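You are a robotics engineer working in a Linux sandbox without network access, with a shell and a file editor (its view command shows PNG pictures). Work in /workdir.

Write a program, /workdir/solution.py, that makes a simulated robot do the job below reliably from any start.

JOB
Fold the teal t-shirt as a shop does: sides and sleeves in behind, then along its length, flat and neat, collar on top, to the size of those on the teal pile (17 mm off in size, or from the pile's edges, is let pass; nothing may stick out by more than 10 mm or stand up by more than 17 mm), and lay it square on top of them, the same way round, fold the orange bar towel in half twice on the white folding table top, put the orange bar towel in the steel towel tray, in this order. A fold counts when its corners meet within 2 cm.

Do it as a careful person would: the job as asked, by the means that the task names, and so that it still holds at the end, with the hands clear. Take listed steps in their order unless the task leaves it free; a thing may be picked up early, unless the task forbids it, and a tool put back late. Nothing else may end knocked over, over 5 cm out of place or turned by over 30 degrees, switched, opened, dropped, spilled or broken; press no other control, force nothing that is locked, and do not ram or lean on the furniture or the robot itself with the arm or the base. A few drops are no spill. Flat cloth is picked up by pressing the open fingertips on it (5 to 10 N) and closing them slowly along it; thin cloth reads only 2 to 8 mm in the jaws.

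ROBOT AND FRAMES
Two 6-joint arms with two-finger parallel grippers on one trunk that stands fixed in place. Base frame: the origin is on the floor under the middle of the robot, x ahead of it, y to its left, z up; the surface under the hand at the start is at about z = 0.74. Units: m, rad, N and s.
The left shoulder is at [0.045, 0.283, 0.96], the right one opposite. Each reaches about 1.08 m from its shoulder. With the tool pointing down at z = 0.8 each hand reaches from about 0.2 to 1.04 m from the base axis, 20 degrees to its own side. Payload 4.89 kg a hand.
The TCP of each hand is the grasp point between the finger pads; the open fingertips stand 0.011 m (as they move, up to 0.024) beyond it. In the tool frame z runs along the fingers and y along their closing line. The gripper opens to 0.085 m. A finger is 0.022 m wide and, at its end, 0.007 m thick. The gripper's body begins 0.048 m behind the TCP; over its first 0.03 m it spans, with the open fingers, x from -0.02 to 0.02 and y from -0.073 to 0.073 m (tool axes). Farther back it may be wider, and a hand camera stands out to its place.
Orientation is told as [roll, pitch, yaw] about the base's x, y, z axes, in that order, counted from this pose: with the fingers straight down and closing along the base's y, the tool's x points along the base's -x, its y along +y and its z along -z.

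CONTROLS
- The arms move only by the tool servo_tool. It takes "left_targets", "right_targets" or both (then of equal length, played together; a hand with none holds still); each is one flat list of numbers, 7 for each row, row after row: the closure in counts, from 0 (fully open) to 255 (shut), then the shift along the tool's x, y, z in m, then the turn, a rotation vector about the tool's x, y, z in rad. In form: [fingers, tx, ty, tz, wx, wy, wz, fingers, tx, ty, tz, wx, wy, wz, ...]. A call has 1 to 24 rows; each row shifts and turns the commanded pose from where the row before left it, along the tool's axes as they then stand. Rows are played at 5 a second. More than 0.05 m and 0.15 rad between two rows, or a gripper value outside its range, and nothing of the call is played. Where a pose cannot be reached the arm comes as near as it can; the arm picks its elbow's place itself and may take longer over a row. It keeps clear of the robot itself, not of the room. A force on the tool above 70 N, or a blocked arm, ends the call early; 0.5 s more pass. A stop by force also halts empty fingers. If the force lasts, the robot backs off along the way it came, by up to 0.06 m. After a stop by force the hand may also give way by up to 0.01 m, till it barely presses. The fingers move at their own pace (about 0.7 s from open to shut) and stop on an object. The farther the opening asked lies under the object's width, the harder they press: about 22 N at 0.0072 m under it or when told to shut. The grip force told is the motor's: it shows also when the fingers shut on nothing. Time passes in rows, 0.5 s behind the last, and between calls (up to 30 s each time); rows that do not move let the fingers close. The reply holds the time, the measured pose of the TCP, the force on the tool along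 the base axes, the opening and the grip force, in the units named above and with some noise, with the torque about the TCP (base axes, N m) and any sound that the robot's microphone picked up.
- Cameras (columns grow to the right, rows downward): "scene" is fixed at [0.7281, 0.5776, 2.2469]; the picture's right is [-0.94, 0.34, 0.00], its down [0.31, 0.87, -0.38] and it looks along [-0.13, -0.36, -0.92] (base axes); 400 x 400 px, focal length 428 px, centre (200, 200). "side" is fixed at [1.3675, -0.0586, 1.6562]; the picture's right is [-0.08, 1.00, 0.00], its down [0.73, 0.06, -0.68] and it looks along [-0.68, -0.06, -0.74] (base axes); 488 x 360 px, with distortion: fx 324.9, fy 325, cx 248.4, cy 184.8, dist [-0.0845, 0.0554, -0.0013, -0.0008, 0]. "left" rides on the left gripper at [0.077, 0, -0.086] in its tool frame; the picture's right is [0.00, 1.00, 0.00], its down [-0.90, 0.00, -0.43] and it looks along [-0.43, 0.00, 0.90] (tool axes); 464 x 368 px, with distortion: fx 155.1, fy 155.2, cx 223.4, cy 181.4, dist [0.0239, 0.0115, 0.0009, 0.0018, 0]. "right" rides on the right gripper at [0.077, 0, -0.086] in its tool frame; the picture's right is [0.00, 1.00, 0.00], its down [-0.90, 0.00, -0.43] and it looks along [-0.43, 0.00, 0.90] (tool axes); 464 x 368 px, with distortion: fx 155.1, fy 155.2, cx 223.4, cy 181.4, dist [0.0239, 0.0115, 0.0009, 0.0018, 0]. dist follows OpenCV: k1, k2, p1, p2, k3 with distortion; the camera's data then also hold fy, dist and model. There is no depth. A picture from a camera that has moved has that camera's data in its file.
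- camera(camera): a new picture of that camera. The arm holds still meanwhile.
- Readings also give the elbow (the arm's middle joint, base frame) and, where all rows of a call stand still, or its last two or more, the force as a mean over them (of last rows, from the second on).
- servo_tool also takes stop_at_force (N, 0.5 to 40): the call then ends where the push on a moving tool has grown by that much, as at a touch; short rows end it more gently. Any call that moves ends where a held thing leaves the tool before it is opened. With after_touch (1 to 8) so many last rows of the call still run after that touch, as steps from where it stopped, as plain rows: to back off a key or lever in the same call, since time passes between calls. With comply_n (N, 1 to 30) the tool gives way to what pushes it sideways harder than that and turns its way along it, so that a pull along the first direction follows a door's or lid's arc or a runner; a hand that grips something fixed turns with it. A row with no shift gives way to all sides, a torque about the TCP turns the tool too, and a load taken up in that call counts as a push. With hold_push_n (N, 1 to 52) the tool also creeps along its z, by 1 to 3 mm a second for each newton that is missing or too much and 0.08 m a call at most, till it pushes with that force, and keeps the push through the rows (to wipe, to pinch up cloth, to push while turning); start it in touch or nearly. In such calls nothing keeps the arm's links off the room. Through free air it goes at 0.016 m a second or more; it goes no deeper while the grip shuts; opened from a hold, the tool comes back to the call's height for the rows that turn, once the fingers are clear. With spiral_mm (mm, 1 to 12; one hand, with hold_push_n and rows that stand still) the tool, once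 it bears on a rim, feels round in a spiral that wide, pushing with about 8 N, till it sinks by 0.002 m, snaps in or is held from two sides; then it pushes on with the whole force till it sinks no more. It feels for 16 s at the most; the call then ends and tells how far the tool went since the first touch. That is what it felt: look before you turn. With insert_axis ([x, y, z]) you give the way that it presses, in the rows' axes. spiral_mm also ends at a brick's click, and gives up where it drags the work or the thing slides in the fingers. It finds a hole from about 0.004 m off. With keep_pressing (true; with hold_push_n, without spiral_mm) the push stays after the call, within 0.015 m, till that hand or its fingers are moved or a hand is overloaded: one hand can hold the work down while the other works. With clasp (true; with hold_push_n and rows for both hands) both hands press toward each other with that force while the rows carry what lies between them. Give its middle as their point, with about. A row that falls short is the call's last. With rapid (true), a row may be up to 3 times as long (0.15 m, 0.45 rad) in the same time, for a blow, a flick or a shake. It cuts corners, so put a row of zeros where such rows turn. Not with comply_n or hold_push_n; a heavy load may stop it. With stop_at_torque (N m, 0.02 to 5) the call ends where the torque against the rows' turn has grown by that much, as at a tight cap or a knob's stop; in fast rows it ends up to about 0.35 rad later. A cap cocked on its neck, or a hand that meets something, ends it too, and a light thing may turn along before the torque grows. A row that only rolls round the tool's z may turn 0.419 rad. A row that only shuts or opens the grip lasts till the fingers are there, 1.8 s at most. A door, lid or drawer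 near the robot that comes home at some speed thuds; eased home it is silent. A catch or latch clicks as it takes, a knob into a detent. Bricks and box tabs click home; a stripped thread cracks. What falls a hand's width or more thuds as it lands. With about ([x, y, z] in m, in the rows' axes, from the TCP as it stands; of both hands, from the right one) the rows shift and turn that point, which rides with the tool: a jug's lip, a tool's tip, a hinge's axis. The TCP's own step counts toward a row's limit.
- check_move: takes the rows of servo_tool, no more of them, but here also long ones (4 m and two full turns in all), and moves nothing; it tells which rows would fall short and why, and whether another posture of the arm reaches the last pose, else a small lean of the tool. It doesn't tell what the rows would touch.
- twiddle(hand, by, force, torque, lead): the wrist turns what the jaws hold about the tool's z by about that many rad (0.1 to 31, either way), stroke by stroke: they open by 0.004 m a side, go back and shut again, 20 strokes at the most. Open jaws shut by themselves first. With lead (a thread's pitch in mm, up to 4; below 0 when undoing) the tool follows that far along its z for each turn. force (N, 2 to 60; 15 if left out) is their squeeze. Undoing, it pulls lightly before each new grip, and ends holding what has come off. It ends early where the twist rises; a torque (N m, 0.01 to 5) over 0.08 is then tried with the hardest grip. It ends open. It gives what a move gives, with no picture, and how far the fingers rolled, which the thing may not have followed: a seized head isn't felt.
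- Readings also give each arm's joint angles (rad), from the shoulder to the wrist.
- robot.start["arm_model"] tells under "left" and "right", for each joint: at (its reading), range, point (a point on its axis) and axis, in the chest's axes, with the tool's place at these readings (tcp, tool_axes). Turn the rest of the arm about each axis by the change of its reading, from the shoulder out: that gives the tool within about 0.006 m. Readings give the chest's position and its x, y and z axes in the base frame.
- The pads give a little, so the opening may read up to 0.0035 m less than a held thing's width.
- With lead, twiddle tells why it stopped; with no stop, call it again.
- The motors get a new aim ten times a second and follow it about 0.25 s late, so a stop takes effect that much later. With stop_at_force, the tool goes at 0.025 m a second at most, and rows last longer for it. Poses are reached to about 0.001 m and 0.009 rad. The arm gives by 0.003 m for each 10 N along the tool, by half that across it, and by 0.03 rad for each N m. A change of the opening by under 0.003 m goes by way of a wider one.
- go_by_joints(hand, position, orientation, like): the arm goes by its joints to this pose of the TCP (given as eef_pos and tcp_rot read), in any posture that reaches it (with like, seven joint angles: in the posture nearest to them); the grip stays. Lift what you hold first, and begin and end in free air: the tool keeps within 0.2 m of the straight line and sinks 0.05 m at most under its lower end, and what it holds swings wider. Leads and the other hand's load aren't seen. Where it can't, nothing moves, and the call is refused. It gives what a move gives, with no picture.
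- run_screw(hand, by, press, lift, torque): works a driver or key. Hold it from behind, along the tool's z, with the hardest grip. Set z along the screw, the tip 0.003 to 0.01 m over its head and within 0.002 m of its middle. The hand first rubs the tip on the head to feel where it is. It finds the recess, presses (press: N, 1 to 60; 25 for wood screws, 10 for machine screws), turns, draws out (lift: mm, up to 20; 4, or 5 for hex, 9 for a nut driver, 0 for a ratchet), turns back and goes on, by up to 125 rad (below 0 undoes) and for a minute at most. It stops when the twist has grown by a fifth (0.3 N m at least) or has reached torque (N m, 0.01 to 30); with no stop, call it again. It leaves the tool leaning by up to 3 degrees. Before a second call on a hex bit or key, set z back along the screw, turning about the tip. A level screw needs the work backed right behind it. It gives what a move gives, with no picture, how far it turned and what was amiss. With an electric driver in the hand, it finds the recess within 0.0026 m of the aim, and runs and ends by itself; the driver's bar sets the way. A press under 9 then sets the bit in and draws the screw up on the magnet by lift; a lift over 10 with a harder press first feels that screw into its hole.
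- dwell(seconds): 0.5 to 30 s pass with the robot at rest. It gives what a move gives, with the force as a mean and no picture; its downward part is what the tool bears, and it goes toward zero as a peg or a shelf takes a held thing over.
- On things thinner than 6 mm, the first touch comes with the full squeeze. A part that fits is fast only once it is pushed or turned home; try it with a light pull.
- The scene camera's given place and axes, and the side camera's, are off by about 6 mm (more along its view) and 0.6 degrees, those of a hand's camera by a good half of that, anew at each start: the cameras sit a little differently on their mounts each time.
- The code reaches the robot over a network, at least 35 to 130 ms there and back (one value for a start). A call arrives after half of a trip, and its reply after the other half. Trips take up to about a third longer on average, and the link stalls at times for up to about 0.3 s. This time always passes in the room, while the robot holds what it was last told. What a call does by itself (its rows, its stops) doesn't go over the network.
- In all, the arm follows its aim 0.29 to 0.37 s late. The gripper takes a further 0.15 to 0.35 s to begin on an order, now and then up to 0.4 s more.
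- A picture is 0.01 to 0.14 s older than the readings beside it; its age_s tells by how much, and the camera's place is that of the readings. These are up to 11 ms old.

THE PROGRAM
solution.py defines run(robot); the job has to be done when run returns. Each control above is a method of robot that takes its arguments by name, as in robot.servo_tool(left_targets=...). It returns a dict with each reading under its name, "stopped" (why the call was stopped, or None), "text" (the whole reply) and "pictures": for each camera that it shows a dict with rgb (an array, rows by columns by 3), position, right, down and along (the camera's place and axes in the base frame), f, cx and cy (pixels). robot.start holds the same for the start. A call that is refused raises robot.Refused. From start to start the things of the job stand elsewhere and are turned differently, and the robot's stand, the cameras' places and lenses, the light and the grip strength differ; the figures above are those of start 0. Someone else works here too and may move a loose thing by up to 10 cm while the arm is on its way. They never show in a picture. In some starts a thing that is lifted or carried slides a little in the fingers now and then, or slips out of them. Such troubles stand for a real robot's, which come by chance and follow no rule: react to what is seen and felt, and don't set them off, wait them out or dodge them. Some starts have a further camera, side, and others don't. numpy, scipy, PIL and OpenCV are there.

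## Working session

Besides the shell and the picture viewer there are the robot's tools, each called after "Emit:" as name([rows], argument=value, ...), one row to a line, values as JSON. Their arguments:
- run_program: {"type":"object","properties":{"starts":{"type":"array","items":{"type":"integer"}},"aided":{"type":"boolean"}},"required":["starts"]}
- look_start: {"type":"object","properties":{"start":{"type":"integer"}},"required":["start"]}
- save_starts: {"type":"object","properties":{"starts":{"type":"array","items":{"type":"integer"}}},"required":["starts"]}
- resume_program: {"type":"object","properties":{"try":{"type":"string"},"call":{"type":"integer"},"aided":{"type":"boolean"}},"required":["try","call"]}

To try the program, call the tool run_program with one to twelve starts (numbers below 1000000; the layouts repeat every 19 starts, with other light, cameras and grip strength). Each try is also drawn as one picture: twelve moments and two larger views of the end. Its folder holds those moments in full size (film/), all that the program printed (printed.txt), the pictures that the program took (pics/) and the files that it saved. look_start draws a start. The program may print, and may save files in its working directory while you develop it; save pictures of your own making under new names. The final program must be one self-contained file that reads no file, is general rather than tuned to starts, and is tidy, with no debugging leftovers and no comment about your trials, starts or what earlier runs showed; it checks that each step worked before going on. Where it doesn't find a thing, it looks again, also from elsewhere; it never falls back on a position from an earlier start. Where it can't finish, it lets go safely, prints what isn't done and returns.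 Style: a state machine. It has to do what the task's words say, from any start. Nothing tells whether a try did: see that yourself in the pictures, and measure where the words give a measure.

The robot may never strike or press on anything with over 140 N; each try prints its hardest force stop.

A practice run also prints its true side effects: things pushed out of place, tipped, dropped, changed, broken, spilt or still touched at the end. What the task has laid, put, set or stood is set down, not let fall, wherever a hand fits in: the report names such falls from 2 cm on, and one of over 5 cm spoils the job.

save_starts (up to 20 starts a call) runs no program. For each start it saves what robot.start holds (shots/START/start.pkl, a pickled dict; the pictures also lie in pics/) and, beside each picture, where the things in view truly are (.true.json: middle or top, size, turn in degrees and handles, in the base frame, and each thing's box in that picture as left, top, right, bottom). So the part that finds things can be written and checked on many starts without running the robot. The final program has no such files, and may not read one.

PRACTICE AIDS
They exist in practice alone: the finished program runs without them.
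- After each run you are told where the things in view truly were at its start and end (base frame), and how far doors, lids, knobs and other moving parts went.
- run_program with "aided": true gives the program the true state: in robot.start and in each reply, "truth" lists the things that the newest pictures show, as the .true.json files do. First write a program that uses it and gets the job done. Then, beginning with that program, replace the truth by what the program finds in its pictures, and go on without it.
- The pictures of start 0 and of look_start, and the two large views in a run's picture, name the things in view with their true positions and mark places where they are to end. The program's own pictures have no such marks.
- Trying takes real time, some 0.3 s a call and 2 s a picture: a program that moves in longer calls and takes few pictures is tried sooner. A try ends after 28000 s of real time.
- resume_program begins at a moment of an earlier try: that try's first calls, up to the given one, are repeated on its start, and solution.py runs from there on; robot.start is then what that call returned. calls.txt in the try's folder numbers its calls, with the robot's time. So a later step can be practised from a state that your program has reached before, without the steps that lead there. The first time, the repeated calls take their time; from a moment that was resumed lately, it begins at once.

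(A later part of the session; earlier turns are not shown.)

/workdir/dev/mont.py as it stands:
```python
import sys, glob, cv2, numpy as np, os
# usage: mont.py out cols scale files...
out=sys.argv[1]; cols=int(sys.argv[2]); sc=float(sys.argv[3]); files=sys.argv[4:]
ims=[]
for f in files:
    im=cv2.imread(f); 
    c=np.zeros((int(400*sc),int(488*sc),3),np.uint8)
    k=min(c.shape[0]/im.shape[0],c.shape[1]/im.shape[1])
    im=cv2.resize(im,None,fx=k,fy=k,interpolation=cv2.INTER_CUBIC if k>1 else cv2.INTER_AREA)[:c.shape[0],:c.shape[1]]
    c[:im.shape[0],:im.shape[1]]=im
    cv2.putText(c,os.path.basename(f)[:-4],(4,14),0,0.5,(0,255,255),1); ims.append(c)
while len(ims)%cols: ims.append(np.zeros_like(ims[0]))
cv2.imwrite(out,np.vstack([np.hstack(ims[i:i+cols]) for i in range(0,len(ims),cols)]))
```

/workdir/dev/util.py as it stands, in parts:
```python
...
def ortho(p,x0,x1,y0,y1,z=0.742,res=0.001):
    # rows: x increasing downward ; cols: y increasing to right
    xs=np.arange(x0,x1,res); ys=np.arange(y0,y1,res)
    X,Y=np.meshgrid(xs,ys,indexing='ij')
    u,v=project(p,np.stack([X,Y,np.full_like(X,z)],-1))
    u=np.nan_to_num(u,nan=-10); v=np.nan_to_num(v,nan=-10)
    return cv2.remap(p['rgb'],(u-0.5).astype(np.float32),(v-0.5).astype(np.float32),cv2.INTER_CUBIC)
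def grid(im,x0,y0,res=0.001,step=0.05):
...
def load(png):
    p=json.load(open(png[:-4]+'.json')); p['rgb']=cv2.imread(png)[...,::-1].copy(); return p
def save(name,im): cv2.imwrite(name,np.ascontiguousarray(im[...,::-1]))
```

```bash
cd /workdir; cut -c1-260 runs/003_start0/printed.txt | head -60; echo ======; cut -c1-260 runs/003_start6/printed.txt | head -30; echo =====;  cut -c1-260 runs/003_start1/printed.txt | head -62
```

```text
down t=7.5 stop= None real=19
    left [ 0.5401 -0.0568  0.7407] [-0.002, -0.002, 0.093] F [-0.3, -0.3, 5.3] w 0.0403 0.5 cmd [ 0.5394 -0.059   0.742 ]
    right [ 0.8947 -0.028   0.741 ] [0.0, -0.003, 0.086] F [-0.9, -1.0, 2.0] w 0.0398 0.4 cmd [ 0.893  -0.0277  0.742 ]
pinch t=15.8 stop= None real=154
    left [ 0.5403 -0.0573  0.7423] [0.0, 0.0, 0.084] F [-0.5, -0.4, 6.9] w 0.0067 3.1 cmd [ 0.5403 -0.0573  0.7408]
    right [ 0.8952 -0.0273  0.7426] [0.002, -0.007, 0.085] F [-1.5, -0.5, 7.2] w 0.0054 3.2 cmd [ 0.8952 -0.0273  0.741 ]
up t=17.4 stop= None real=181
    left [ 0.5375 -0.044   0.7934] [0.002, 0.002, 0.092] F [0.8, -0.2, -0.3] w 0.0037 21.8 cmd [0.5333 0.0224 0.905 ]
    right [ 0.892  -0.0178  0.7811] [0.002, -0.007, 0.085] F [-0.7, 0.1, 0.8] w 0.0052 2.3 cmd [0.8881 0.0524 0.905 ]
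     ['right hand out of reach, approached as far as the arm can: row 2 (row 2: joint 3 at its end (1 is at the shoulder); short by 0.01 m and 0.0 rad)']
    TRUTH [0.686, 0.048, 0.752] [[0.551, 0.272, 0.742], [0.585, -0.158, 0.742], [0.926, -0.056, 0.742], [0.903, 0.217, 0.742]] 0.808
lay t=19.3 stop= stopped in row 7 (left hand): the force on the tool passed its limit at 78 N (the readings are from after the stop) (forearm on the other arm); the commanded pose is now the measured one real=227
    left [ 0.551  -0.1258  0.7441] [0.445, -0.031, 0.096] F [0.1, 2.0, 10.2] w 0.0036 21.9 cmd [ 0.551  -0.1258  0.7417]
    right [ 0.9068 -0.0944  0.7398] [0.52, -0.04, 0.091] F [-2.0, 0.1, 5.4] w 0.0251 0.1 cmd [ 0.9068 -0.0944  0.7388]
     ['left hand out of reach, approached as far as the arm can: row 6 (row 6: the arm would meet the other arm; short by 0.01 m and 0.035 rad)', 'right hand out of reach, approached as far as the arm can: row 6 (row 6: the arm would meet the other arm; short 
open t=25.7 stop= None real=317
    left [ 0.5513 -0.1261  0.7454] [0.445, -0.031, 0.096] F [0.6, -0.9, 4.7] w 0.0204 0.0 cmd [ 0.551  -0.1258  0.7417]
    right [ 0.9078 -0.0941  0.7424] [0.517, -0.046, 0.092] F [0.4, -0.6, 4.0] w 0.0215 0.1 cmd [ 0.9068 -0.0944  0.7388]
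     ['the right upper arm leant on something, up to 14 N', 'stops so far: 1, the hardest at 78 N']
away t=26.6 stop= None real=325
    left [ 0.5521 -0.1273  0.7483] [0.447, -0.03, 0.094] F [0.2, 1.2, -0.3] w 0.0198 0.1 cmd [ 0.5514 -0.1408  0.8433]
    right [ 0.907  -0.1015  0.7517] [0.51, -0.04, 0.093] F [-0.3, 0.3, -0.1] w 0.0196 0.0 cmd [ 0.9072 -0.1119  0.8391]
     ['left hand out of reach, approached as far as the arm can: row 1 (row 1: the arm would meet the other arm; short by 0.009 m and 0.0 rad)', 'stops so far: 1, the hardest at 78 N']
    TRUTH [0.696, -0.014, 0.745] [[0.552, 0.201, 0.742], [0.522, -0.147, 0.747], [0.936, -0.103, 0.742], [0.907, 0.16, 0.742]] 0.764
    TRUTH [0.696, -0.014, 0.745] [[0.552, 0.201, 0.742], [0.522, -0.147, 0.747], [0.936, -0.103, 0.742], [0.907, 0.16, 0.742]] 0.764
    TRUTH [0.696, -0.014, 0.745] [[0.552, 0.201, 0.742], [0.522, -0.147, 0.747], [0.936, -0.103, 0.742], [0.907, 0.16, 0.742]] 0.764
down t=50.9 stop= None real=403
    left [0.8748 0.0439 0.7389] [0.009, 0.005, 0.04] F [0.1, -0.2, -0.1] w 0.0399 0.1 cmd [0.886 0.052 0.742]
    right [0.547  0.0505 0.7333] [0.475, -0.091, 0.132] F [14.9, 2.6, 51.2] w 0.0428 0.1 cmd [0.5323 0.0207 0.742 ]
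     ['stops so far: 2, the hardest at 78 N']
pinch t=69.3 stop= None real=588
    left [0.8757 0.0434 0.74  ] [0.005, 0.002, 0.042] F [-0.9, -1.0, 6.7] w 0.0 18.4 cmd [0.8757 0.0434 0.7386]
    right [0.5373 0.0382 0.7387] [0.517, -0.066, 0.121] F [-1.2, 2.2, 8.9] w 0.0188 12.4 cmd [0.5373 0.0382 0.7366]
     ['stops so far: 2, the hardest at 78 N']
up t=70.7 stop= stopped in row 5 (right hand): the held thing left the tool; the commanded pose is now the measured one real=601
    left [0.8768 0.0129 0.787 ] [0.005, 0.002, 0.04] F [0.1, -1.6, 0.6] w 0.0 17.9 cmd [0.8768 0.0129 0.787 ]
    right [ 0.5403 -0.0109  0.7674] [0.515, -0.068, 0.113] F [0.6, -1.5, 0.1] w 0.0 16.7 cmd [ 0.5403 -0.0109  0.7674]
     ['left hand out of reach, approached as far as the arm can: row 4 (row 4: joint 3 at its end (1 is at the shoulder); short by 0.012 m and 0.0 rad)', 'stops so far: 2, the hardest at 78 N', 'stopped in row 5 (right hand): the held thing left the tool; the 
    TRUTH [0.591, -0.016, 0.747] [[0.431, 0.077, 0.741], [0.578, -0.204, 0.742], [0.851, -0.062, 0.743], [0.669, 0.199, 0.742]] 0.78
lay t=73.6 stop= None real=623
    left [0.877  0.0354 0.7551] [-0.754, -0.002, 0.087] F [0.0, 0.6, -0.4] w 0.0 18.6 cmd [0.8768 0.0315 0.754 ]
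    right [0.5379 0.0279 0.7553] [-0.752, -0.005, 0.089] F [-0.9, 0.7, 0.7] w 0.0 16.4 cmd [0.5384 0.0263 0.754 ]
     ['stops so far: 2, the hardest at 78 N']
open t=75.7 stop= None real=637
    left [0.8771 0.0356 0.755 ] [-0.754, 0.0, 0.087] F [-0.1, 0.6, 0.5] w 0.02 0.1 cmd [0.8768 0.0315 0.754 ]
    right [0.5376 0.028  0.754 ] [-0.752, -0.004, 0.089] F [-0.7, -0.7, -0.7] w 0.0199 0.1 cmd [0.5384 0.0263 0.754 ]
     ['stops so far: 2, the hardest at 78 N']
away t=77.5 stop= None real=646
    left [0.8735 0.0593 0.8497] [-0.752, 0.0, 0.089] F [0.2, -0.3, 0.2] w 0.02 0.1 cmd [0.8747 0.0552 0.8496]
    right [0.5357 0.0524 0.8494] [-0.75, -0.005, 0.089] F [-0.7, 0.4, -0.4] w 0.0199 0.1 cmd [0.5363 0.0501 0.8496]
     ['stops so far: 2, the hardest at 78 N']
    TRUTH [0.591, -0.015, 0.747] [[0.43, 0.078, 0.741], [0.578, -0.204, 0.742], [0.851, -0.062, 0.743], [0.67, 0.2, 0.742]] 0.779
    TRUTH [0.591, -0.015, 0.747] [[0.43, 0.078, 0.741], [0.578, -0.204, 0.742], [0.851, -0.062, 0.743], [0.67, 0.2, 0.742]] 0.779
    TRUTH [0.591, -0.015, 0.747] [[0.43, 0.078, 0.741], [0.578, -0.204, 0.742], [0.851, -0.062, 0.743], [0.67, 0.2, 0.742]] 0.779
down t=90.3 stop= None real=663
    left [0.7233 0.0661 0.8619] [-0.248, -0.15, -0.896] F [-0.2, -0.2, 0.8] w 0.055 0.1 cmd [ 0.718  -0.0582  0.744 ]
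    right [0.5352 0.0516 0.8811] [-0.752, -0.003, 0.089] F [0.4, 0.4, -0.1] w 0.0199 0.1 cmd [ 0.5  -0.45  1.02]
     ['left hand out of reach, approached as far as the arm can: row 1 (row 1: the arm would meet the other arm; short by 0.009 m and 0.0 rad)', 'stops so far: 3, the hardest at 83 N']
pinch t=91.1 stop= None real=664
    left [0.7233 0.0661 0.8619] [-0.248, -0.15, -0.896] F [-0.2, 0.6, 0.4] w 0.055 0.0 cmd [0.7233 0.0661 0.8619]
======
down t=8.1 stop= None real=19
    left [ 0.5388 -0.058   0.7423] [0.002, -0.005, 0.087] F [0.4, 0.1, 1.9] w 0.0282 0.1 cmd [ 0.5394 -0.059   0.742 ]
    right [ 0.8934 -0.0295  0.7433] [-0.002, -0.003, 0.091] F [0.0, 0.2, 0.6] w 0.0284 0.1 cmd [ 0.893  -0.0277  0.742 ]
pinch t=16.2 stop= None real=199
    left [ 0.5393 -0.0582  0.7422] [0.0, -0.003, 0.087] F [0.2, -0.4, 6.3] w 0.0045 7.0 cmd [ 0.5393 -0.0582  0.7409]
    right [ 0.8936 -0.029   0.7423] [0.004, -0.002, 0.091] F [-0.3, -0.8, 7.2] w 0.0037 27.8 cmd [ 0.8936 -0.029   0.7407]
up t=17.6 stop= None real=241
    left [ 0.5372 -0.0369  0.8192] [0.002, -0.002, 0.087] F [-0.4, 0.3, 0.2] w 0.0045 6.9 cmd [0.5322 0.0215 0.911 ]
    right [ 0.8905 -0.0176  0.7902] [0.0, -0.009, 0.091] F [-0.5, -0.1, -1.2] w 0.0037 27.7 cmd [0.8866 0.0507 0.911 ]
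     ['right hand out of reach, approached as far as the arm can: row 3 (row 3: joint 3 at its end (1 is at the shoulder); short by 0.028 m and 0.0 rad)']
    TRUTH [0.685, 0.053, 0.757] [[0.554, 0.275, 0.742], [0.583, -0.135, 0.742], [0.923, -0.046, 0.753], [0.904, 0.215, 0.743]] 0.83
lay t=19.8 stop= stopped in row 7 (right hand): the force on the tool passed its limit at 101 N (the readings are from after the stop); the commanded pose is now the measured one real=312
    left [ 0.5472 -0.1345  0.7427] [0.342, 0.0, 0.084] F [-0.4, -5.3, 6.4] w 0.0031 28.1 cmd [ 0.5472 -0.1345  0.7414]
    right [ 0.9058 -0.0956  0.7445] [0.332, -0.039, 0.096] F [-2.6, 2.0, 6.6] w 0.0032 27.7 cmd [ 0.9058 -0.0956  0.7431]
     ['stops so far: 1, the hardest at 101 N', 'stopped in row 7 (right hand): the force on the tool passed its limit at 101 N (the readings are from after the stop); the commanded pose is now the measured one']
open t=22.3 stop= None real=342
    left [ 0.5478 -0.1248  0.7436] [0.305, 0.0, 0.082] F [0.4, 0.0, 3.3] w 0.0204 0.1 cmd [ 0.5472 -0.1345  0.7414]
    right [ 0.907  -0.0965  0.7469] [0.325, -0.04, 0.096] F [-0.3, 1.0, 3.9] w 0.0203 0.1 cmd [ 0.9058 -0.0956  0.7431]
     ['stops so far: 1, the hardest at 101 N']
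away t=23.9 stop= None real=352
    left [ 0.5483 -0.1324  0.8056] [0.288, -0.002, 0.091] F [-0.6, -0.3, -1.0] w 0.0204 0.0 cmd [ 0.5482 -0.1462  0.8443]
    right [ 0.9056 -0.1048  0.8201] [0.325, -0.04, 0.094] F [0.0, -1.1, -1.0] w 0.0203 0.1 cmd [ 0.9056 -0.1071  0.8462]
     ['left hand out of reach, approached as far as the arm can: row 4 (row 4: the arm would meet the other arm; short by 0.013 m and 0.0 rad)', 'stops so far: 1, the hardest at 101 N']
    TRUTH [0.699, -0.016, 0.745] [[0.564, 0.198, 0.742], [0.52, -0.138, 0.749], [0.93, -0.124, 0.742], [0.916, 0.145, 0.742]] 0.765
    TRUTH [0.699, -0.016, 0.745] [[0.564, 0.198, 0.742], [0.52, -0.138, 0.749], [0.93, -0.124, 0.742], [0.916, 0.145, 0.742]] 0.765
    TRUTH [0.699, -0.016, 0.745] [[0.564, 0.198, 0.742], [0.52, -0.138, 0.749], [0.93, -0.124, 0.742], [0.916, 0.145, 0.742]] 0.765
down t=36.2 stop= stopped in row 1 (left hand): the arm was blocked (arm near the other arm); the commanded pose is now the measured one real=366
    left [ 0.6367 -0.1226  0.8148] [0.291, 0.0, 0.091] F [0.4, 0.8, 0.0] w 0.0277 0.1 cmd [ 0.6367 -0.1226  0.8148]
    right [ 0.8375 -0.068   0.8581] [0.326, -0.04, 0.096] F [-0.8, -0.7, -0.7] w 0.0286 0.1 cmd [ 0.8375 -0.068   0.8581]
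     ['stops so far: 2, the hardest at 101 N', 'stopped in row 1 (left hand): the arm was blocked (arm near the other arm); the commanded pose is now the measured one']
=====
down t=6.6 stop= None real=17
    left [0.8105 0.0587 0.7425] [0.0, 0.002, 0.089] F [-0.3, 0.5, 0.8] w 0.0276 0.1 cmd [0.8106 0.0589 0.742 ]
    right [0.457  0.0279 0.7423] [0.0, 0.0, 0.086] F [-0.2, -0.1, 3.2] w 0.028 0.4 cmd [0.457  0.0277 0.742 ]
pinch t=14.9 stop= None real=162
    left [0.8107 0.0587 0.7424] [-0.003, -0.005, 0.087] F [1.0, -1.4, 6.4] w 0.0032 32.8 cmd [0.8107 0.0587 0.7411]
    right [0.4574 0.0284 0.7423] [0.004, -0.004, 0.085] F [0.8, 0.2, 7.7] w 0.0044 10.7 cmd [0.4574 0.0284 0.7406]
up t=17.2 stop= None real=222
    left [ 0.8177 -0.022   0.9092] [-0.002, -0.002, 0.087] F [-0.3, -0.2, 0.4] w 0.0032 32.2 cmd [ 0.8178 -0.021   0.911 ]
    right [ 0.464  -0.0517  0.9093] [0.003, 0.0, 0.085] F [0.4, -0.3, 0.7] w 0.0044 10.5 cmd [ 0.4644 -0.0513  0.911 ]
    TRUTH [0.665, -0.079, 0.814] [[0.871, -0.039, 0.889], [0.429, -0.047, 0.863], [0.444, -0.195, 0.742], [0.786, -0.26, 0.743]] 0.92
lay t=20.1 stop= None real=313
    left [0.803  0.1479 0.7689] [-0.002, -0.002, 0.089] F [-1.5, -0.3, 0.3] w 0.0032 32.5 cmd [0.8028 0.1484 0.77  ]
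    right [0.4494 0.1177 0.7683] [0.002, 0.0, 0.085] F [0.4, 1.3, -0.4] w 0.0044 9.3 cmd [0.4495 0.1181 0.77  ]
open t=21.4 stop= None real=332
    left [0.8031 0.1481 0.7684] [-0.002, -0.002, 0.089] F [0.2, 0.8, 0.0] w 0.0202 0.1 cmd [0.8028 0.1484 0.77  ]
    right [0.4493 0.1177 0.7683] [0.002, 0.0, 0.085] F [-0.1, -2.0, -0.2] w 0.0201 0.0 cmd [0.4495 0.1181 0.77  ]
away t=23.1 stop= None real=335
    left [0.8012 0.1586 0.8725] [-0.002, -0.002, 0.089] F [0.0, -1.1, -0.3] w 0.0202 0.1 cmd [0.8019 0.1584 0.875 ]
    right [0.4477 0.1272 0.8733] [0.002, -0.002, 0.085] F [-0.1, 0.7, -0.2] w 0.0201 0.1 cmd [0.4486 0.128  0.875 ]
    TRUTH [0.656, 0.029, 0.745] [[0.792, -0.186, 0.742], [0.83, 0.17, 0.753], [0.417, 0.135, 0.753], [0.438, -0.132, 0.742]] 0.761
    TRUTH [0.656, 0.029, 0.745] [[0.792, -0.186, 0.742], [0.83, 0.17, 0.753], [0.417, 0.135, 0.753], [0.438, -0.132, 0.742]] 0.761
    TRUTH [0.656, 0.029, 0.745] [[0.792, -0.186, 0.742], [0.83, 0.17, 0.753], [0.417, 0.135, 0.753], [0.438, -0.132, 0.742]] 0.761
down t=44.5 stop= None real=358
    left [ 0.4644 -0.058   0.7421] [0.002, 0.0, 0.087] F [-1.1, -0.2, 2.3] w 0.0285 0.1 cmd [ 0.4646 -0.058   0.742 ]
    right [ 0.8181 -0.0268  0.7421] [-0.002, -0.003, 0.086] F [-0.6, 0.5, 2.7] w 0.0283 0.3 cmd [ 0.8182 -0.0267  0.742 ]
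pinch t=48.6 stop= None real=409
    left [ 0.4647 -0.0579  0.7423] [0.0, -0.006, 0.087] F [-0.4, -0.5, 7.0] w 0.0035 32.7 cmd [ 0.4647 -0.0579  0.7408]
    right [ 0.8183 -0.0268  0.7422] [-0.002, -0.003, 0.087] F [0.6, -0.3, 7.6] w 0.0033 32.3 cmd [ 0.8183 -0.0268  0.7405]
up t=51.2 stop= None real=490
    left [0.4517 0.0768 0.9024] [0.0, 0.0, 0.087] F [0.5, -0.7, -0.3] w 0.0035 33.1 cmd [0.4491 0.1191 0.9156]
    right [0.8067 0.0872 0.8959] [0.0, -0.003, 0.087] F [-0.2, 0.2, -0.5] w 0.0033 32.9 cmd [0.8026 0.1502 0.9156]
     ['right hand out of reach, approached as far as the arm can: row 9 (row 9: joint 3 at its end (1 is at the shoulder); short by 0.021 m and 0.0 rad)']
    TRUTH [0.648, 0.094, 0.806] [[0.864, 0.103, 0.86], [0.822, 0.166, 0.749], [0.416, 0.132, 0.753], [0.42, 0.061, 0.859]] 0.916
lay t=54.1 stop= None real=561
    left [ 0.4674 -0.0954  0.7568] [0.002, 0.0, 0.087] F [0.3, -1.6, -0.6] w 0.0035 32.9 cmd [ 0.4642 -0.0519  0.77  ]
    right [ 0.822  -0.0838  0.75  ] [0.002, -0.003, 0.086] F [0.0, -0.3, 0.5] w 0.0033 33.3 cmd [ 0.8177 -0.0209  0.77  ]
open t=55.6 stop= None real=581
    left [ 0.4674 -0.0953  0.757 ] [0.0, -0.002, 0.087] F [-0.1, -0.1, 0.0] w 0.0197 0.1 cmd [ 0.4642 -0.0519  0.77  ]
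    right [ 0.8221 -0.0835  0.7499] [0.002, -0.003, 0.087] F [-0.1, 0.8, -0.6] w 0.0202 0.0 cmd [ 0.8177 -0.0209  0.77  ]
away t=57.4 stop= None real=589
    left [ 0.4684 -0.1052  0.8618] [0.0, -0.002, 0.087] F [0.0, -0.3, 0.2] w 0.0197 0.0 cmd [ 0.4651 -0.0619  0.875 ]
    right [ 0.8218 -0.0946  0.8547] [0.002, -0.003, 0.086] F [-0.1, 0.2, 0.0] w 0.0202 0.0 cmd [ 0.8186 -0.0308  0.875 ]
    TRUTH [0.66, 0.009, 0.746] [[0.856, -0.089, 0.753], [0.817, 0.139, 0.746], [0.425, 0.107, 0.749], [0.439, -0.112, 0.749]] 0.764
    TRUTH [0.66, 0.009, 0.746] [[0.856, -0.089, 0.753], [0.817, 0.139, 0.746], [0.425, 0.107, 0.749], [0.439, -0.112, 0.749]] 0.764
    TRUTH [0.66, 0.009, 0.746] [[0.856, -0.089, 0.753], [0.817, 0.139, 0.746], [0.425, 0.107, 0.749], [0.439, -0.112, 0.749]] 0.764
down t=80.8 stop= None real=622
    left [0.5032 0.4073 1.0065] [0.0, 0.0, 0.002] F [0.4, -0.2, 0.2] w 0.085 0.0 cmd [0.5  0.45 1.02]
    right [0.6328 0.0524 0.7441] [-0.007, 0.0, 1.654] F [-0.7, -0.4, -0.3] w 0.0552 0.1 cmd [0.6325 0.0522 0.744 ]
pinch t=89.5 stop= None real=692
    left [0.503  0.4072 1.0066] [0.0, 0.0, 0.002] F [-0.1, 0.7, 0.6] w 0.085 0.1 cmd [0.5  0.45 1.02]
    right [0.6332 0.0525 0.7424] [-0.005, -0.002, 1.655] F [-1.2, -1.6, 8.1] w 0.0047 3.8 cmd [0.6332 0.0525 0.7406]
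up t=92.0 stop= None real=715
    left [0.5033 0.4072 1.0065] [0.0, 0.0, 0.002] F [-0.1, -0.5, 0.8] w 0.085 0.0 cmd [0.5  0.45 1.02]
    right [0.6307 0.0512 1.0283] [-0.005, -0.002, 1.655] F [0.1, 0.2, -0.9] w 0.0047 4.2 cmd [0.6325 0.0522 1.03  ]
    TRUTH [0.634, 0.043, 0.898] [[0.714, 0.063, 0.795], [0.663, 0.139, 0.858], [0.563, -0.003, 0.778], [0.657, -0.059, 0.855]] 1.05
over t=95.7 stop= None real=744
    left [0.5033 0.4071 1.0065] [0.0, 0.0, 0.002] F [0.4, -0.3, 1.1] w 0.085 0.0 cmd [0.5  0.45 1.02]
    right [ 0.7124 -0.3963  1.0047] [-0.007, -0.005, 1.398] F [-0.2, -0.5, -0.7] w 0.0047 4.0 cmd [ 0.7139 -0.3954  1.007 ]
    TRUTH [0.711, -0.4, 0.875] [[0.786, -0.448, 0.768], [0.777, -0.331, 0.835], [0.618, -0.363, 0.793], [0.688, -0.484, 0.82]] 1.026
lay t=99.1 stop= None real=783
    left [0.5033 0.4072 1.0065] [0.0, 0.0, 0.002] F [1.8, 0.2, -0.4] w 0.085 0.1 cmd [0.5  0.45 1.02]
    right [ 0.4915 -0.3569  0.8004] [-0.705, -0.003, 1.398] F [0.6, -1.2, 0.4] w 0.0047 3.3 cmd [ 0.4924 -0.3564  0.802 ]
```

```bash
cd /workdir; python3 dev/mont.py dev/m.png 4 1 $(ls runs/003_start1/pics/*.png | grep -v -e 000_ -e scene); python3 dev/mont.py dev/m2.png 4 1 $(ls runs/003_start0/pics/*.png | grep -v -e 000_ -e scene | head -10) $(ls runs/003_start6/pics/*.png | grep -v -e 000_ -e scene | head -6)
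```

```text
(no output)
```

View /workdir/dev/m.png

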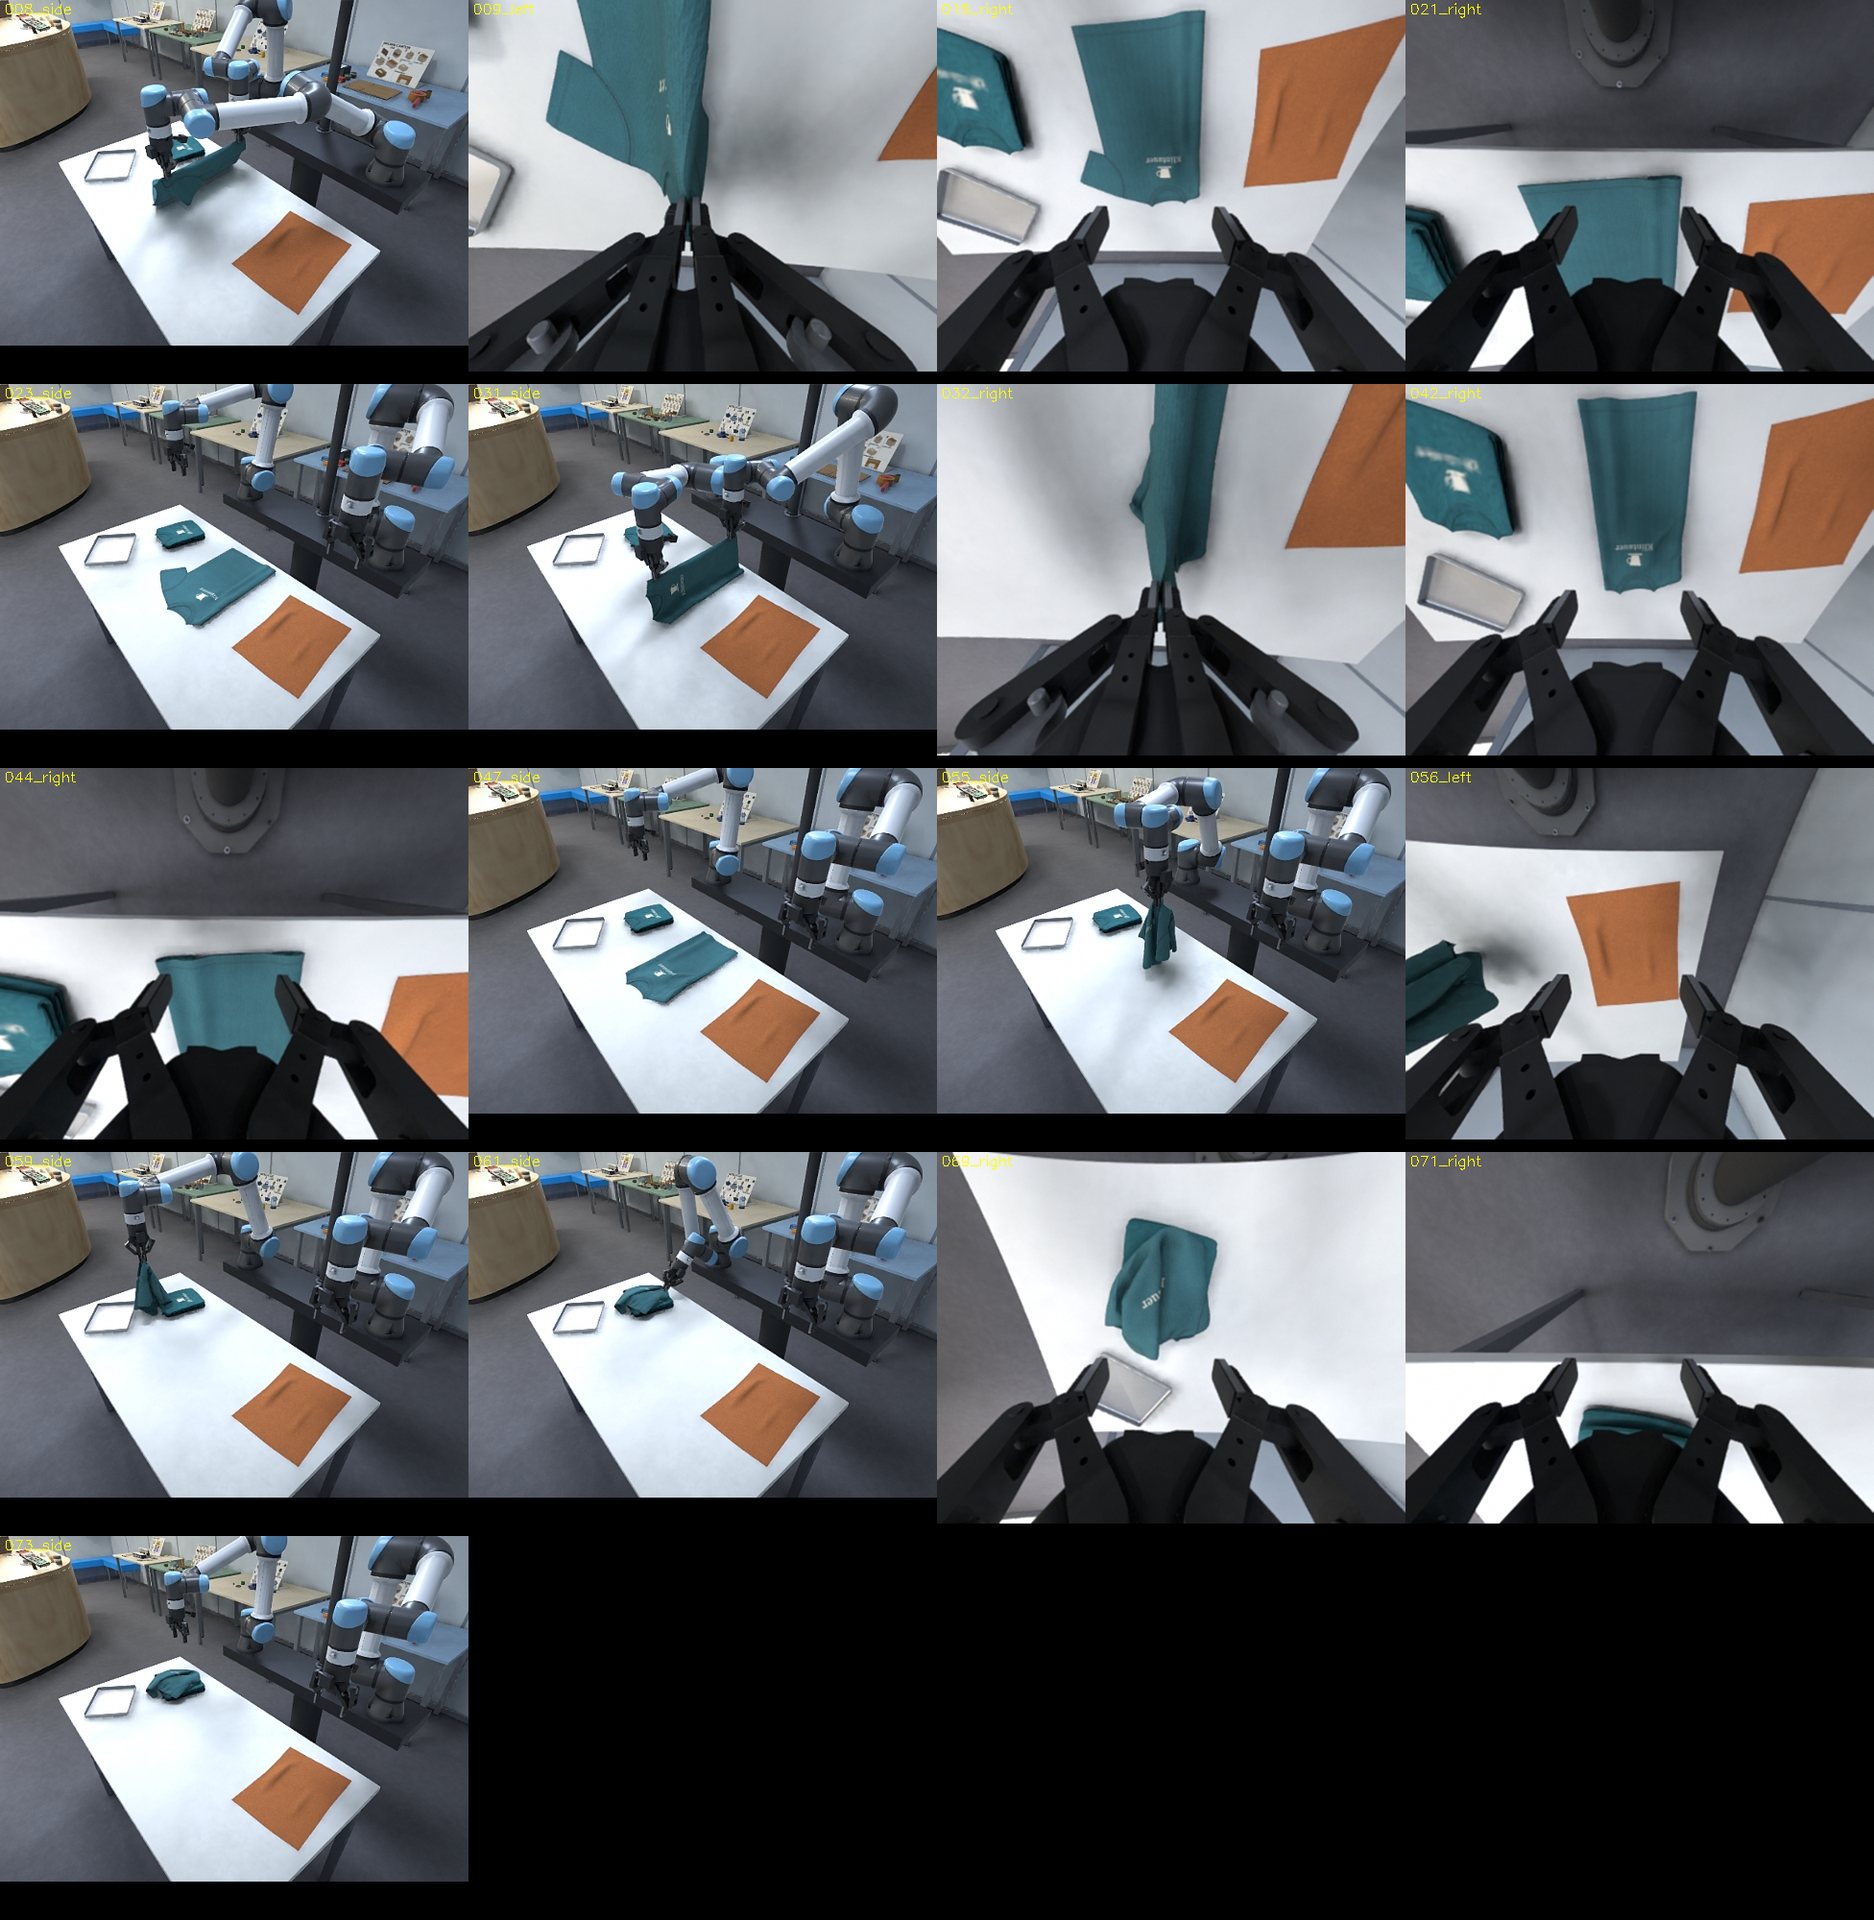

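View /workdir/dev/m2.png

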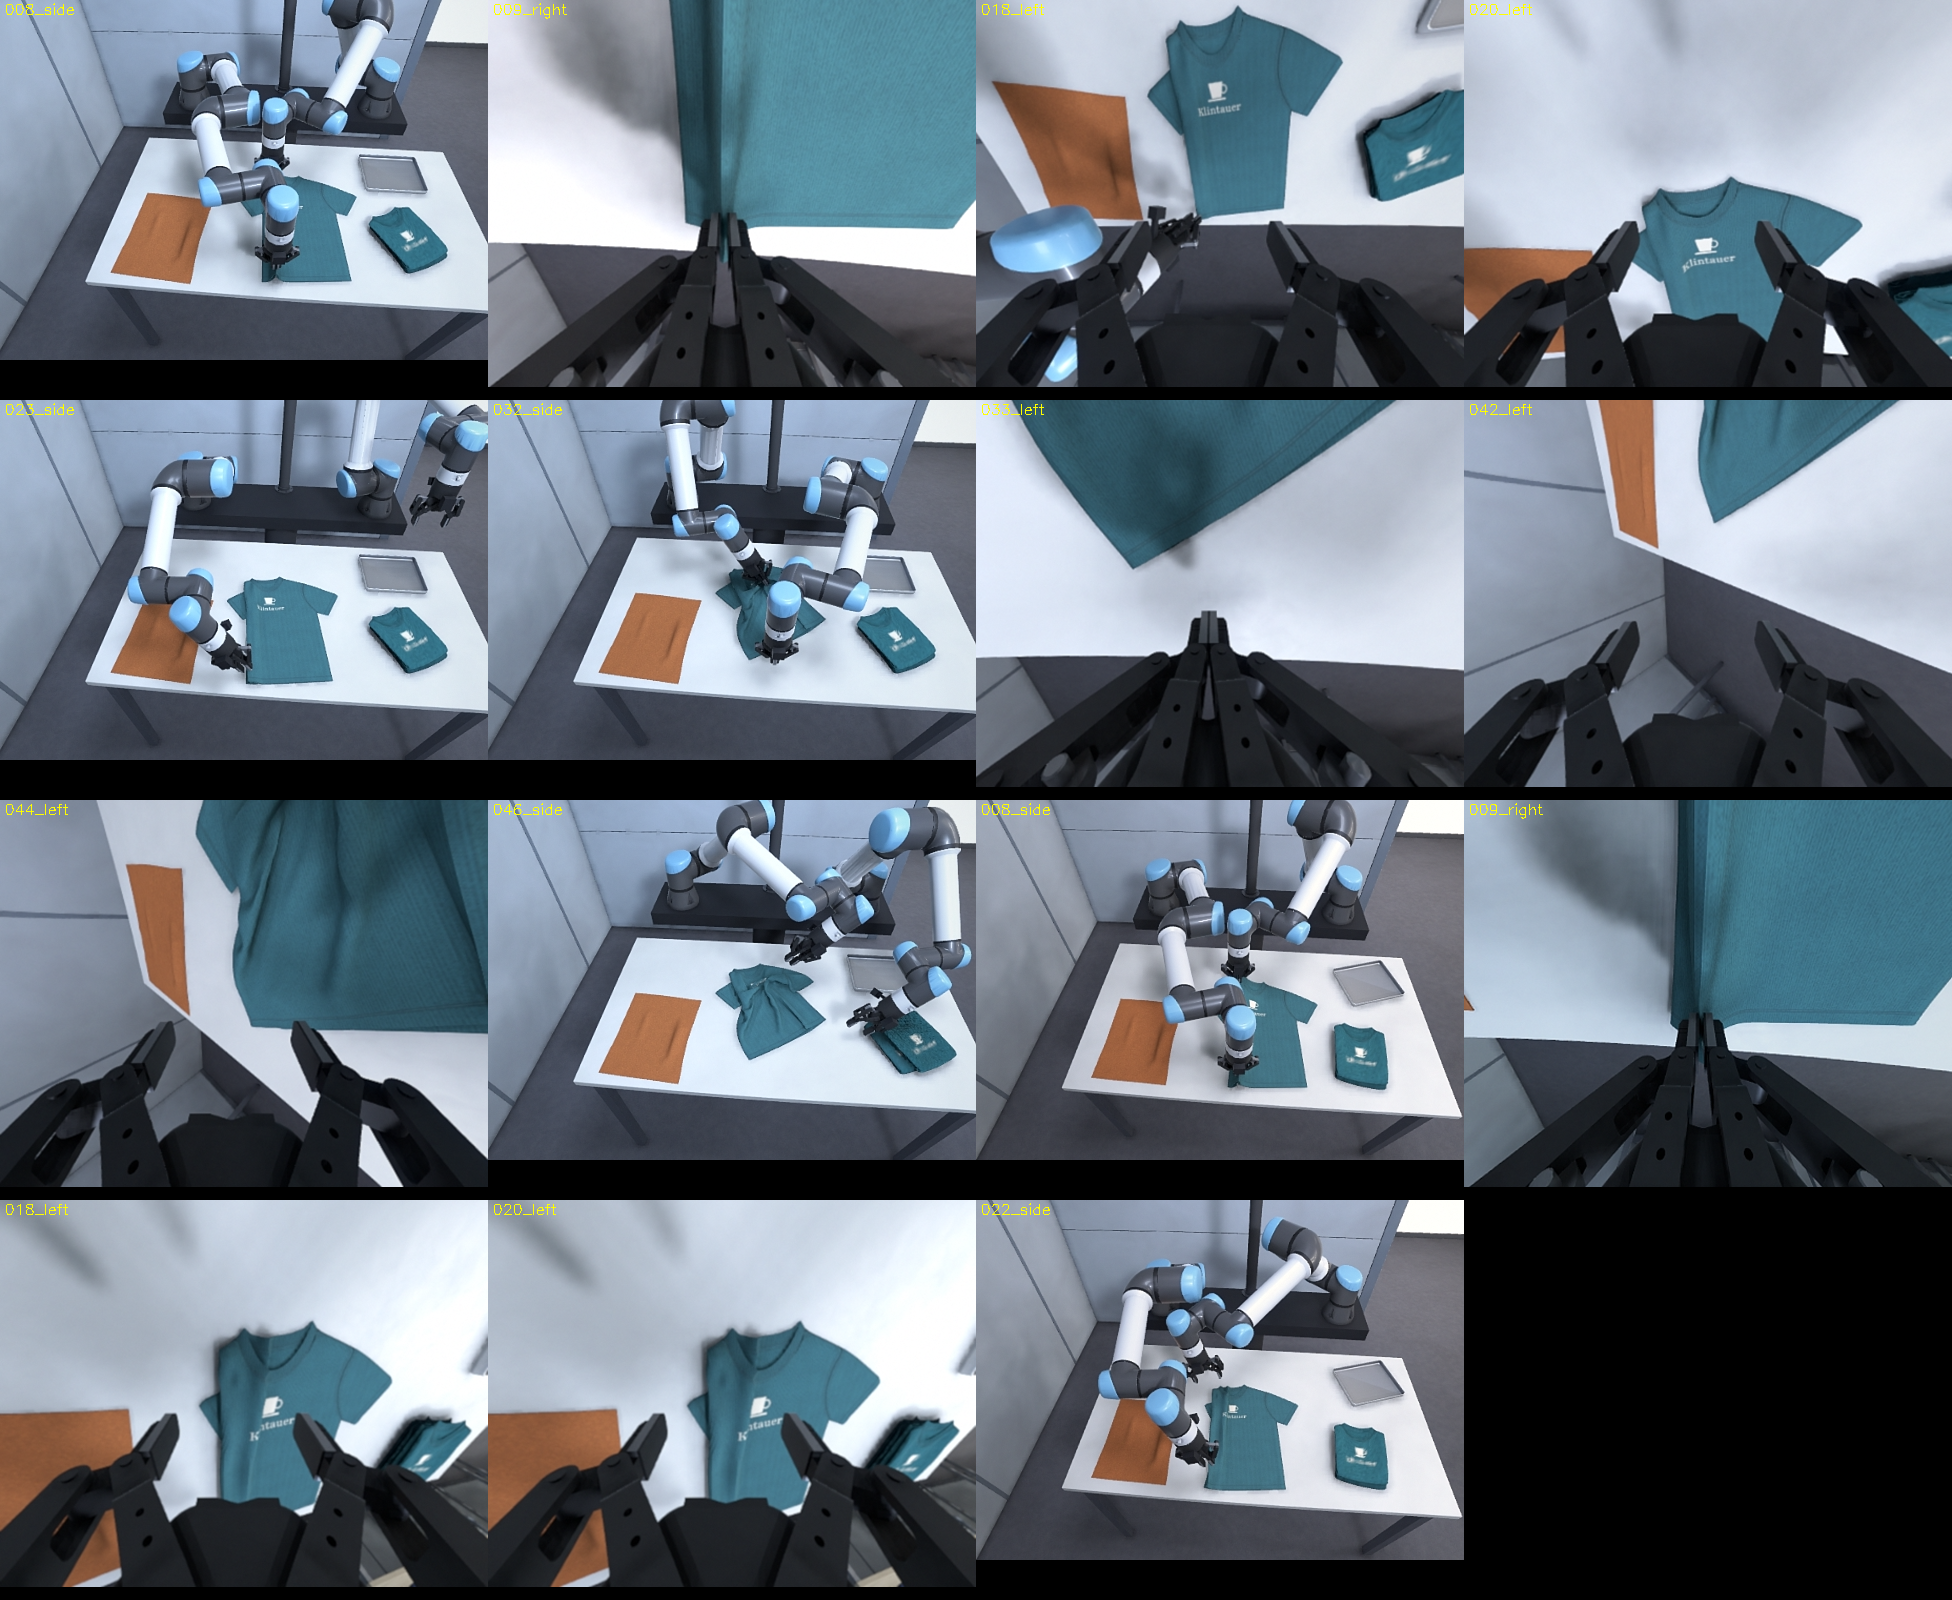

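```bash
cd /workdir; python3 -c "
import sys; sys.path.insert(0,'dev')
from util import *
D='runs/003_start1/pics/'
ims=[grid(ortho(load(D+n+'.png'),0.38,0.94,-0.25,0.25,z=0.748,res=0.0009),0.38,-0.25,res=0.0009) for n in ('019_right','042_right')]
a=load(D+'044_right.png')['rgb'][150:300,130:340]; b=load(D+'021_right.png')['rgb'][150:300,100:310]
c=np.vstack([cv2.resize(x,None,fx=2.6,fy=2.6,interpolation=cv2.INTER_CUBIC)[:311] for x in (a,b)])
H=min(c.shape[0],ims[0].shape[0])
save('dev/o.png',np.hstack([i[:H] for i in ims+[c]]))
"; which gcc g++ cc clang; python3 -c "import numba" ; pip list 2>/dev/null | head -40
```

```text
Traceback (most recent call last):
  File "<string>", line 5, in <module>
    ims=[grid(ortho(load(D+n+'.png'),0.38,0.94,-0.25,0.25,z=0.748,res=0.0009),0.38,-0.25,res=0.0009) for n in ('019_right','042_right')]
                    ~~~~^^^^^^^^^^^^
  File "/workdir/dev/util.py", line 29, in load
    p=json.load(open(png[:-4]+'.json')); p['rgb']=cv2.imread(png)[...,::-1].copy(); return p
                ~~~~^^^^^^^^^^^^^^^^^^
FileNotFoundError: [Errno 2] No such file or directory: 'runs/003_start1/pics/019_right.json'
which: no gcc in (/usr/local/sbin:/usr/local/bin:/usr/sbin:/usr/bin:/sbin:/bin)
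which: no g++ in (/usr/local/sbin:/usr/local/bin:/usr/sbin:/usr/bin:/sbin:/bin)
which: no cc in (/usr/local/sbin:/usr/local/bin:/usr/sbin:/usr/bin:/sbin:/bin)
which: no clang in (/usr/local/sbin:/usr/local/bin:/usr/sbin:/usr/bin:/sbin:/bin)
Traceback (most recent call last):
  File "<string>", line 1, in <module>
    import numba
ModuleNotFoundError: No module named 'numba'
```

View /workdir/dev/o.png

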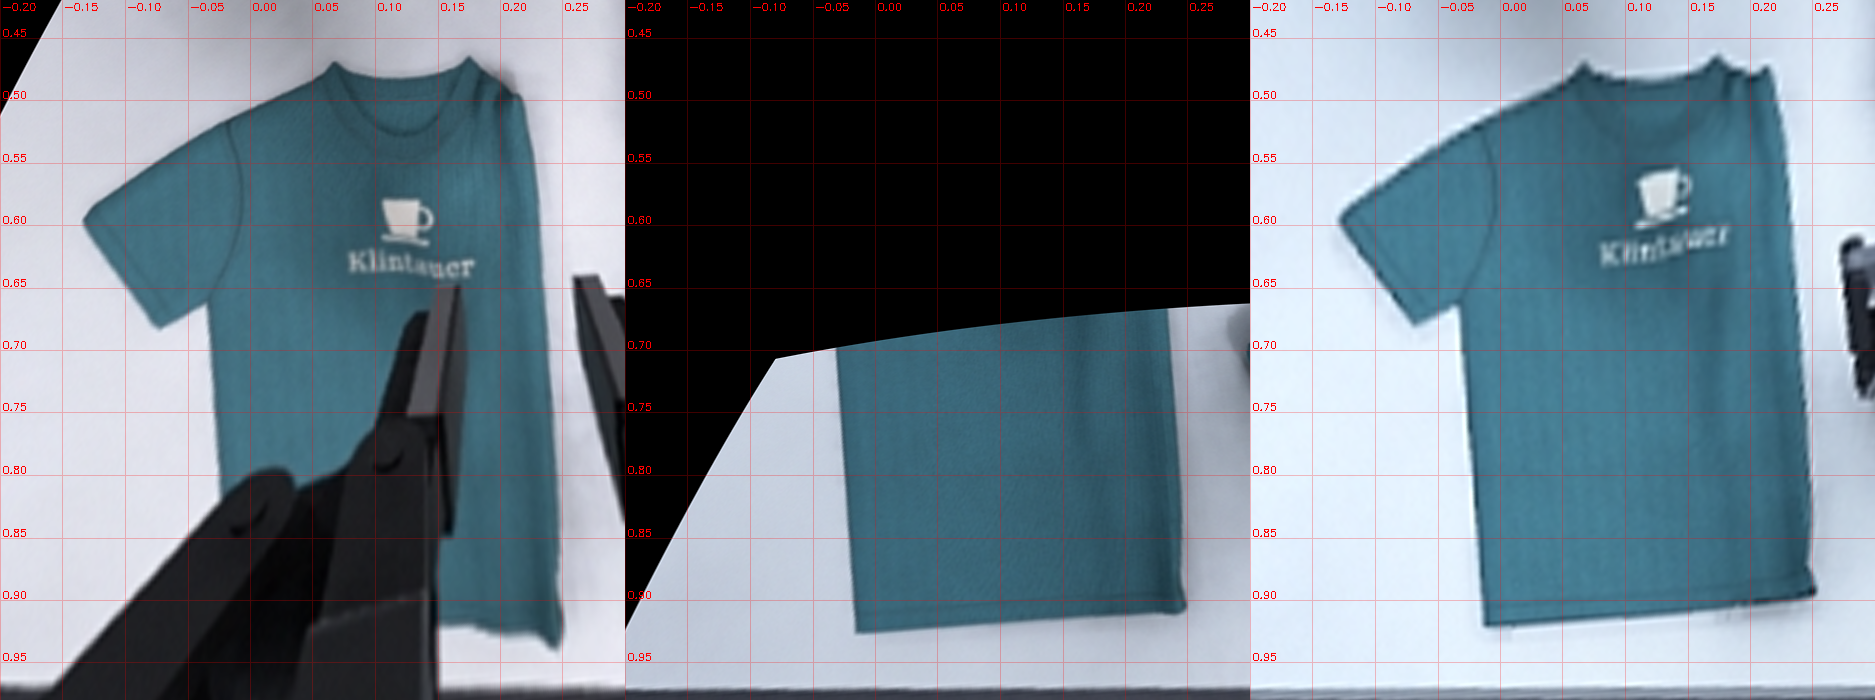

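```bash
cd /workdir; ls runs/003_start1/pics/*right.png; python3 -c "
import sys; sys.path.insert(0,'dev')
from util import *
import glob
D='runs/003_start1/pics/'
F=sorted(glob.glob(D+'*right.png'))
ims=[grid(ortho(load(n),0.38,0.94,-0.25,0.25,z=0.748,res=0.0009),0.38,-0.25,res=0.0009) for n in (F[1],F[4])]
a=load(F[5])['rgb'][150:300,130:340]; b=load(F[2])['rgb'][150:300,100:310]
c=np.vstack([cv2.resize(x,None,fx=2.6,fy=2.6,interpolation=cv2.INTER_CUBIC)[:311] for x in (a,b)])
H=min(c.shape[0],ims[0].shape[0])
save('dev/o.png',np.hstack([i[:H] for i in ims+[c]]))
"
```

```text
runs/003_start1/pics/000_right.png
runs/003_start1/pics/018_right.png
runs/003_start1/pics/021_right.png
runs/003_start1/pics/032_right.png
runs/003_start1/pics/042_right.png
runs/003_start1/pics/044_right.png
runs/003_start1/pics/069_right.png
runs/003_start1/pics/071_right.png
```

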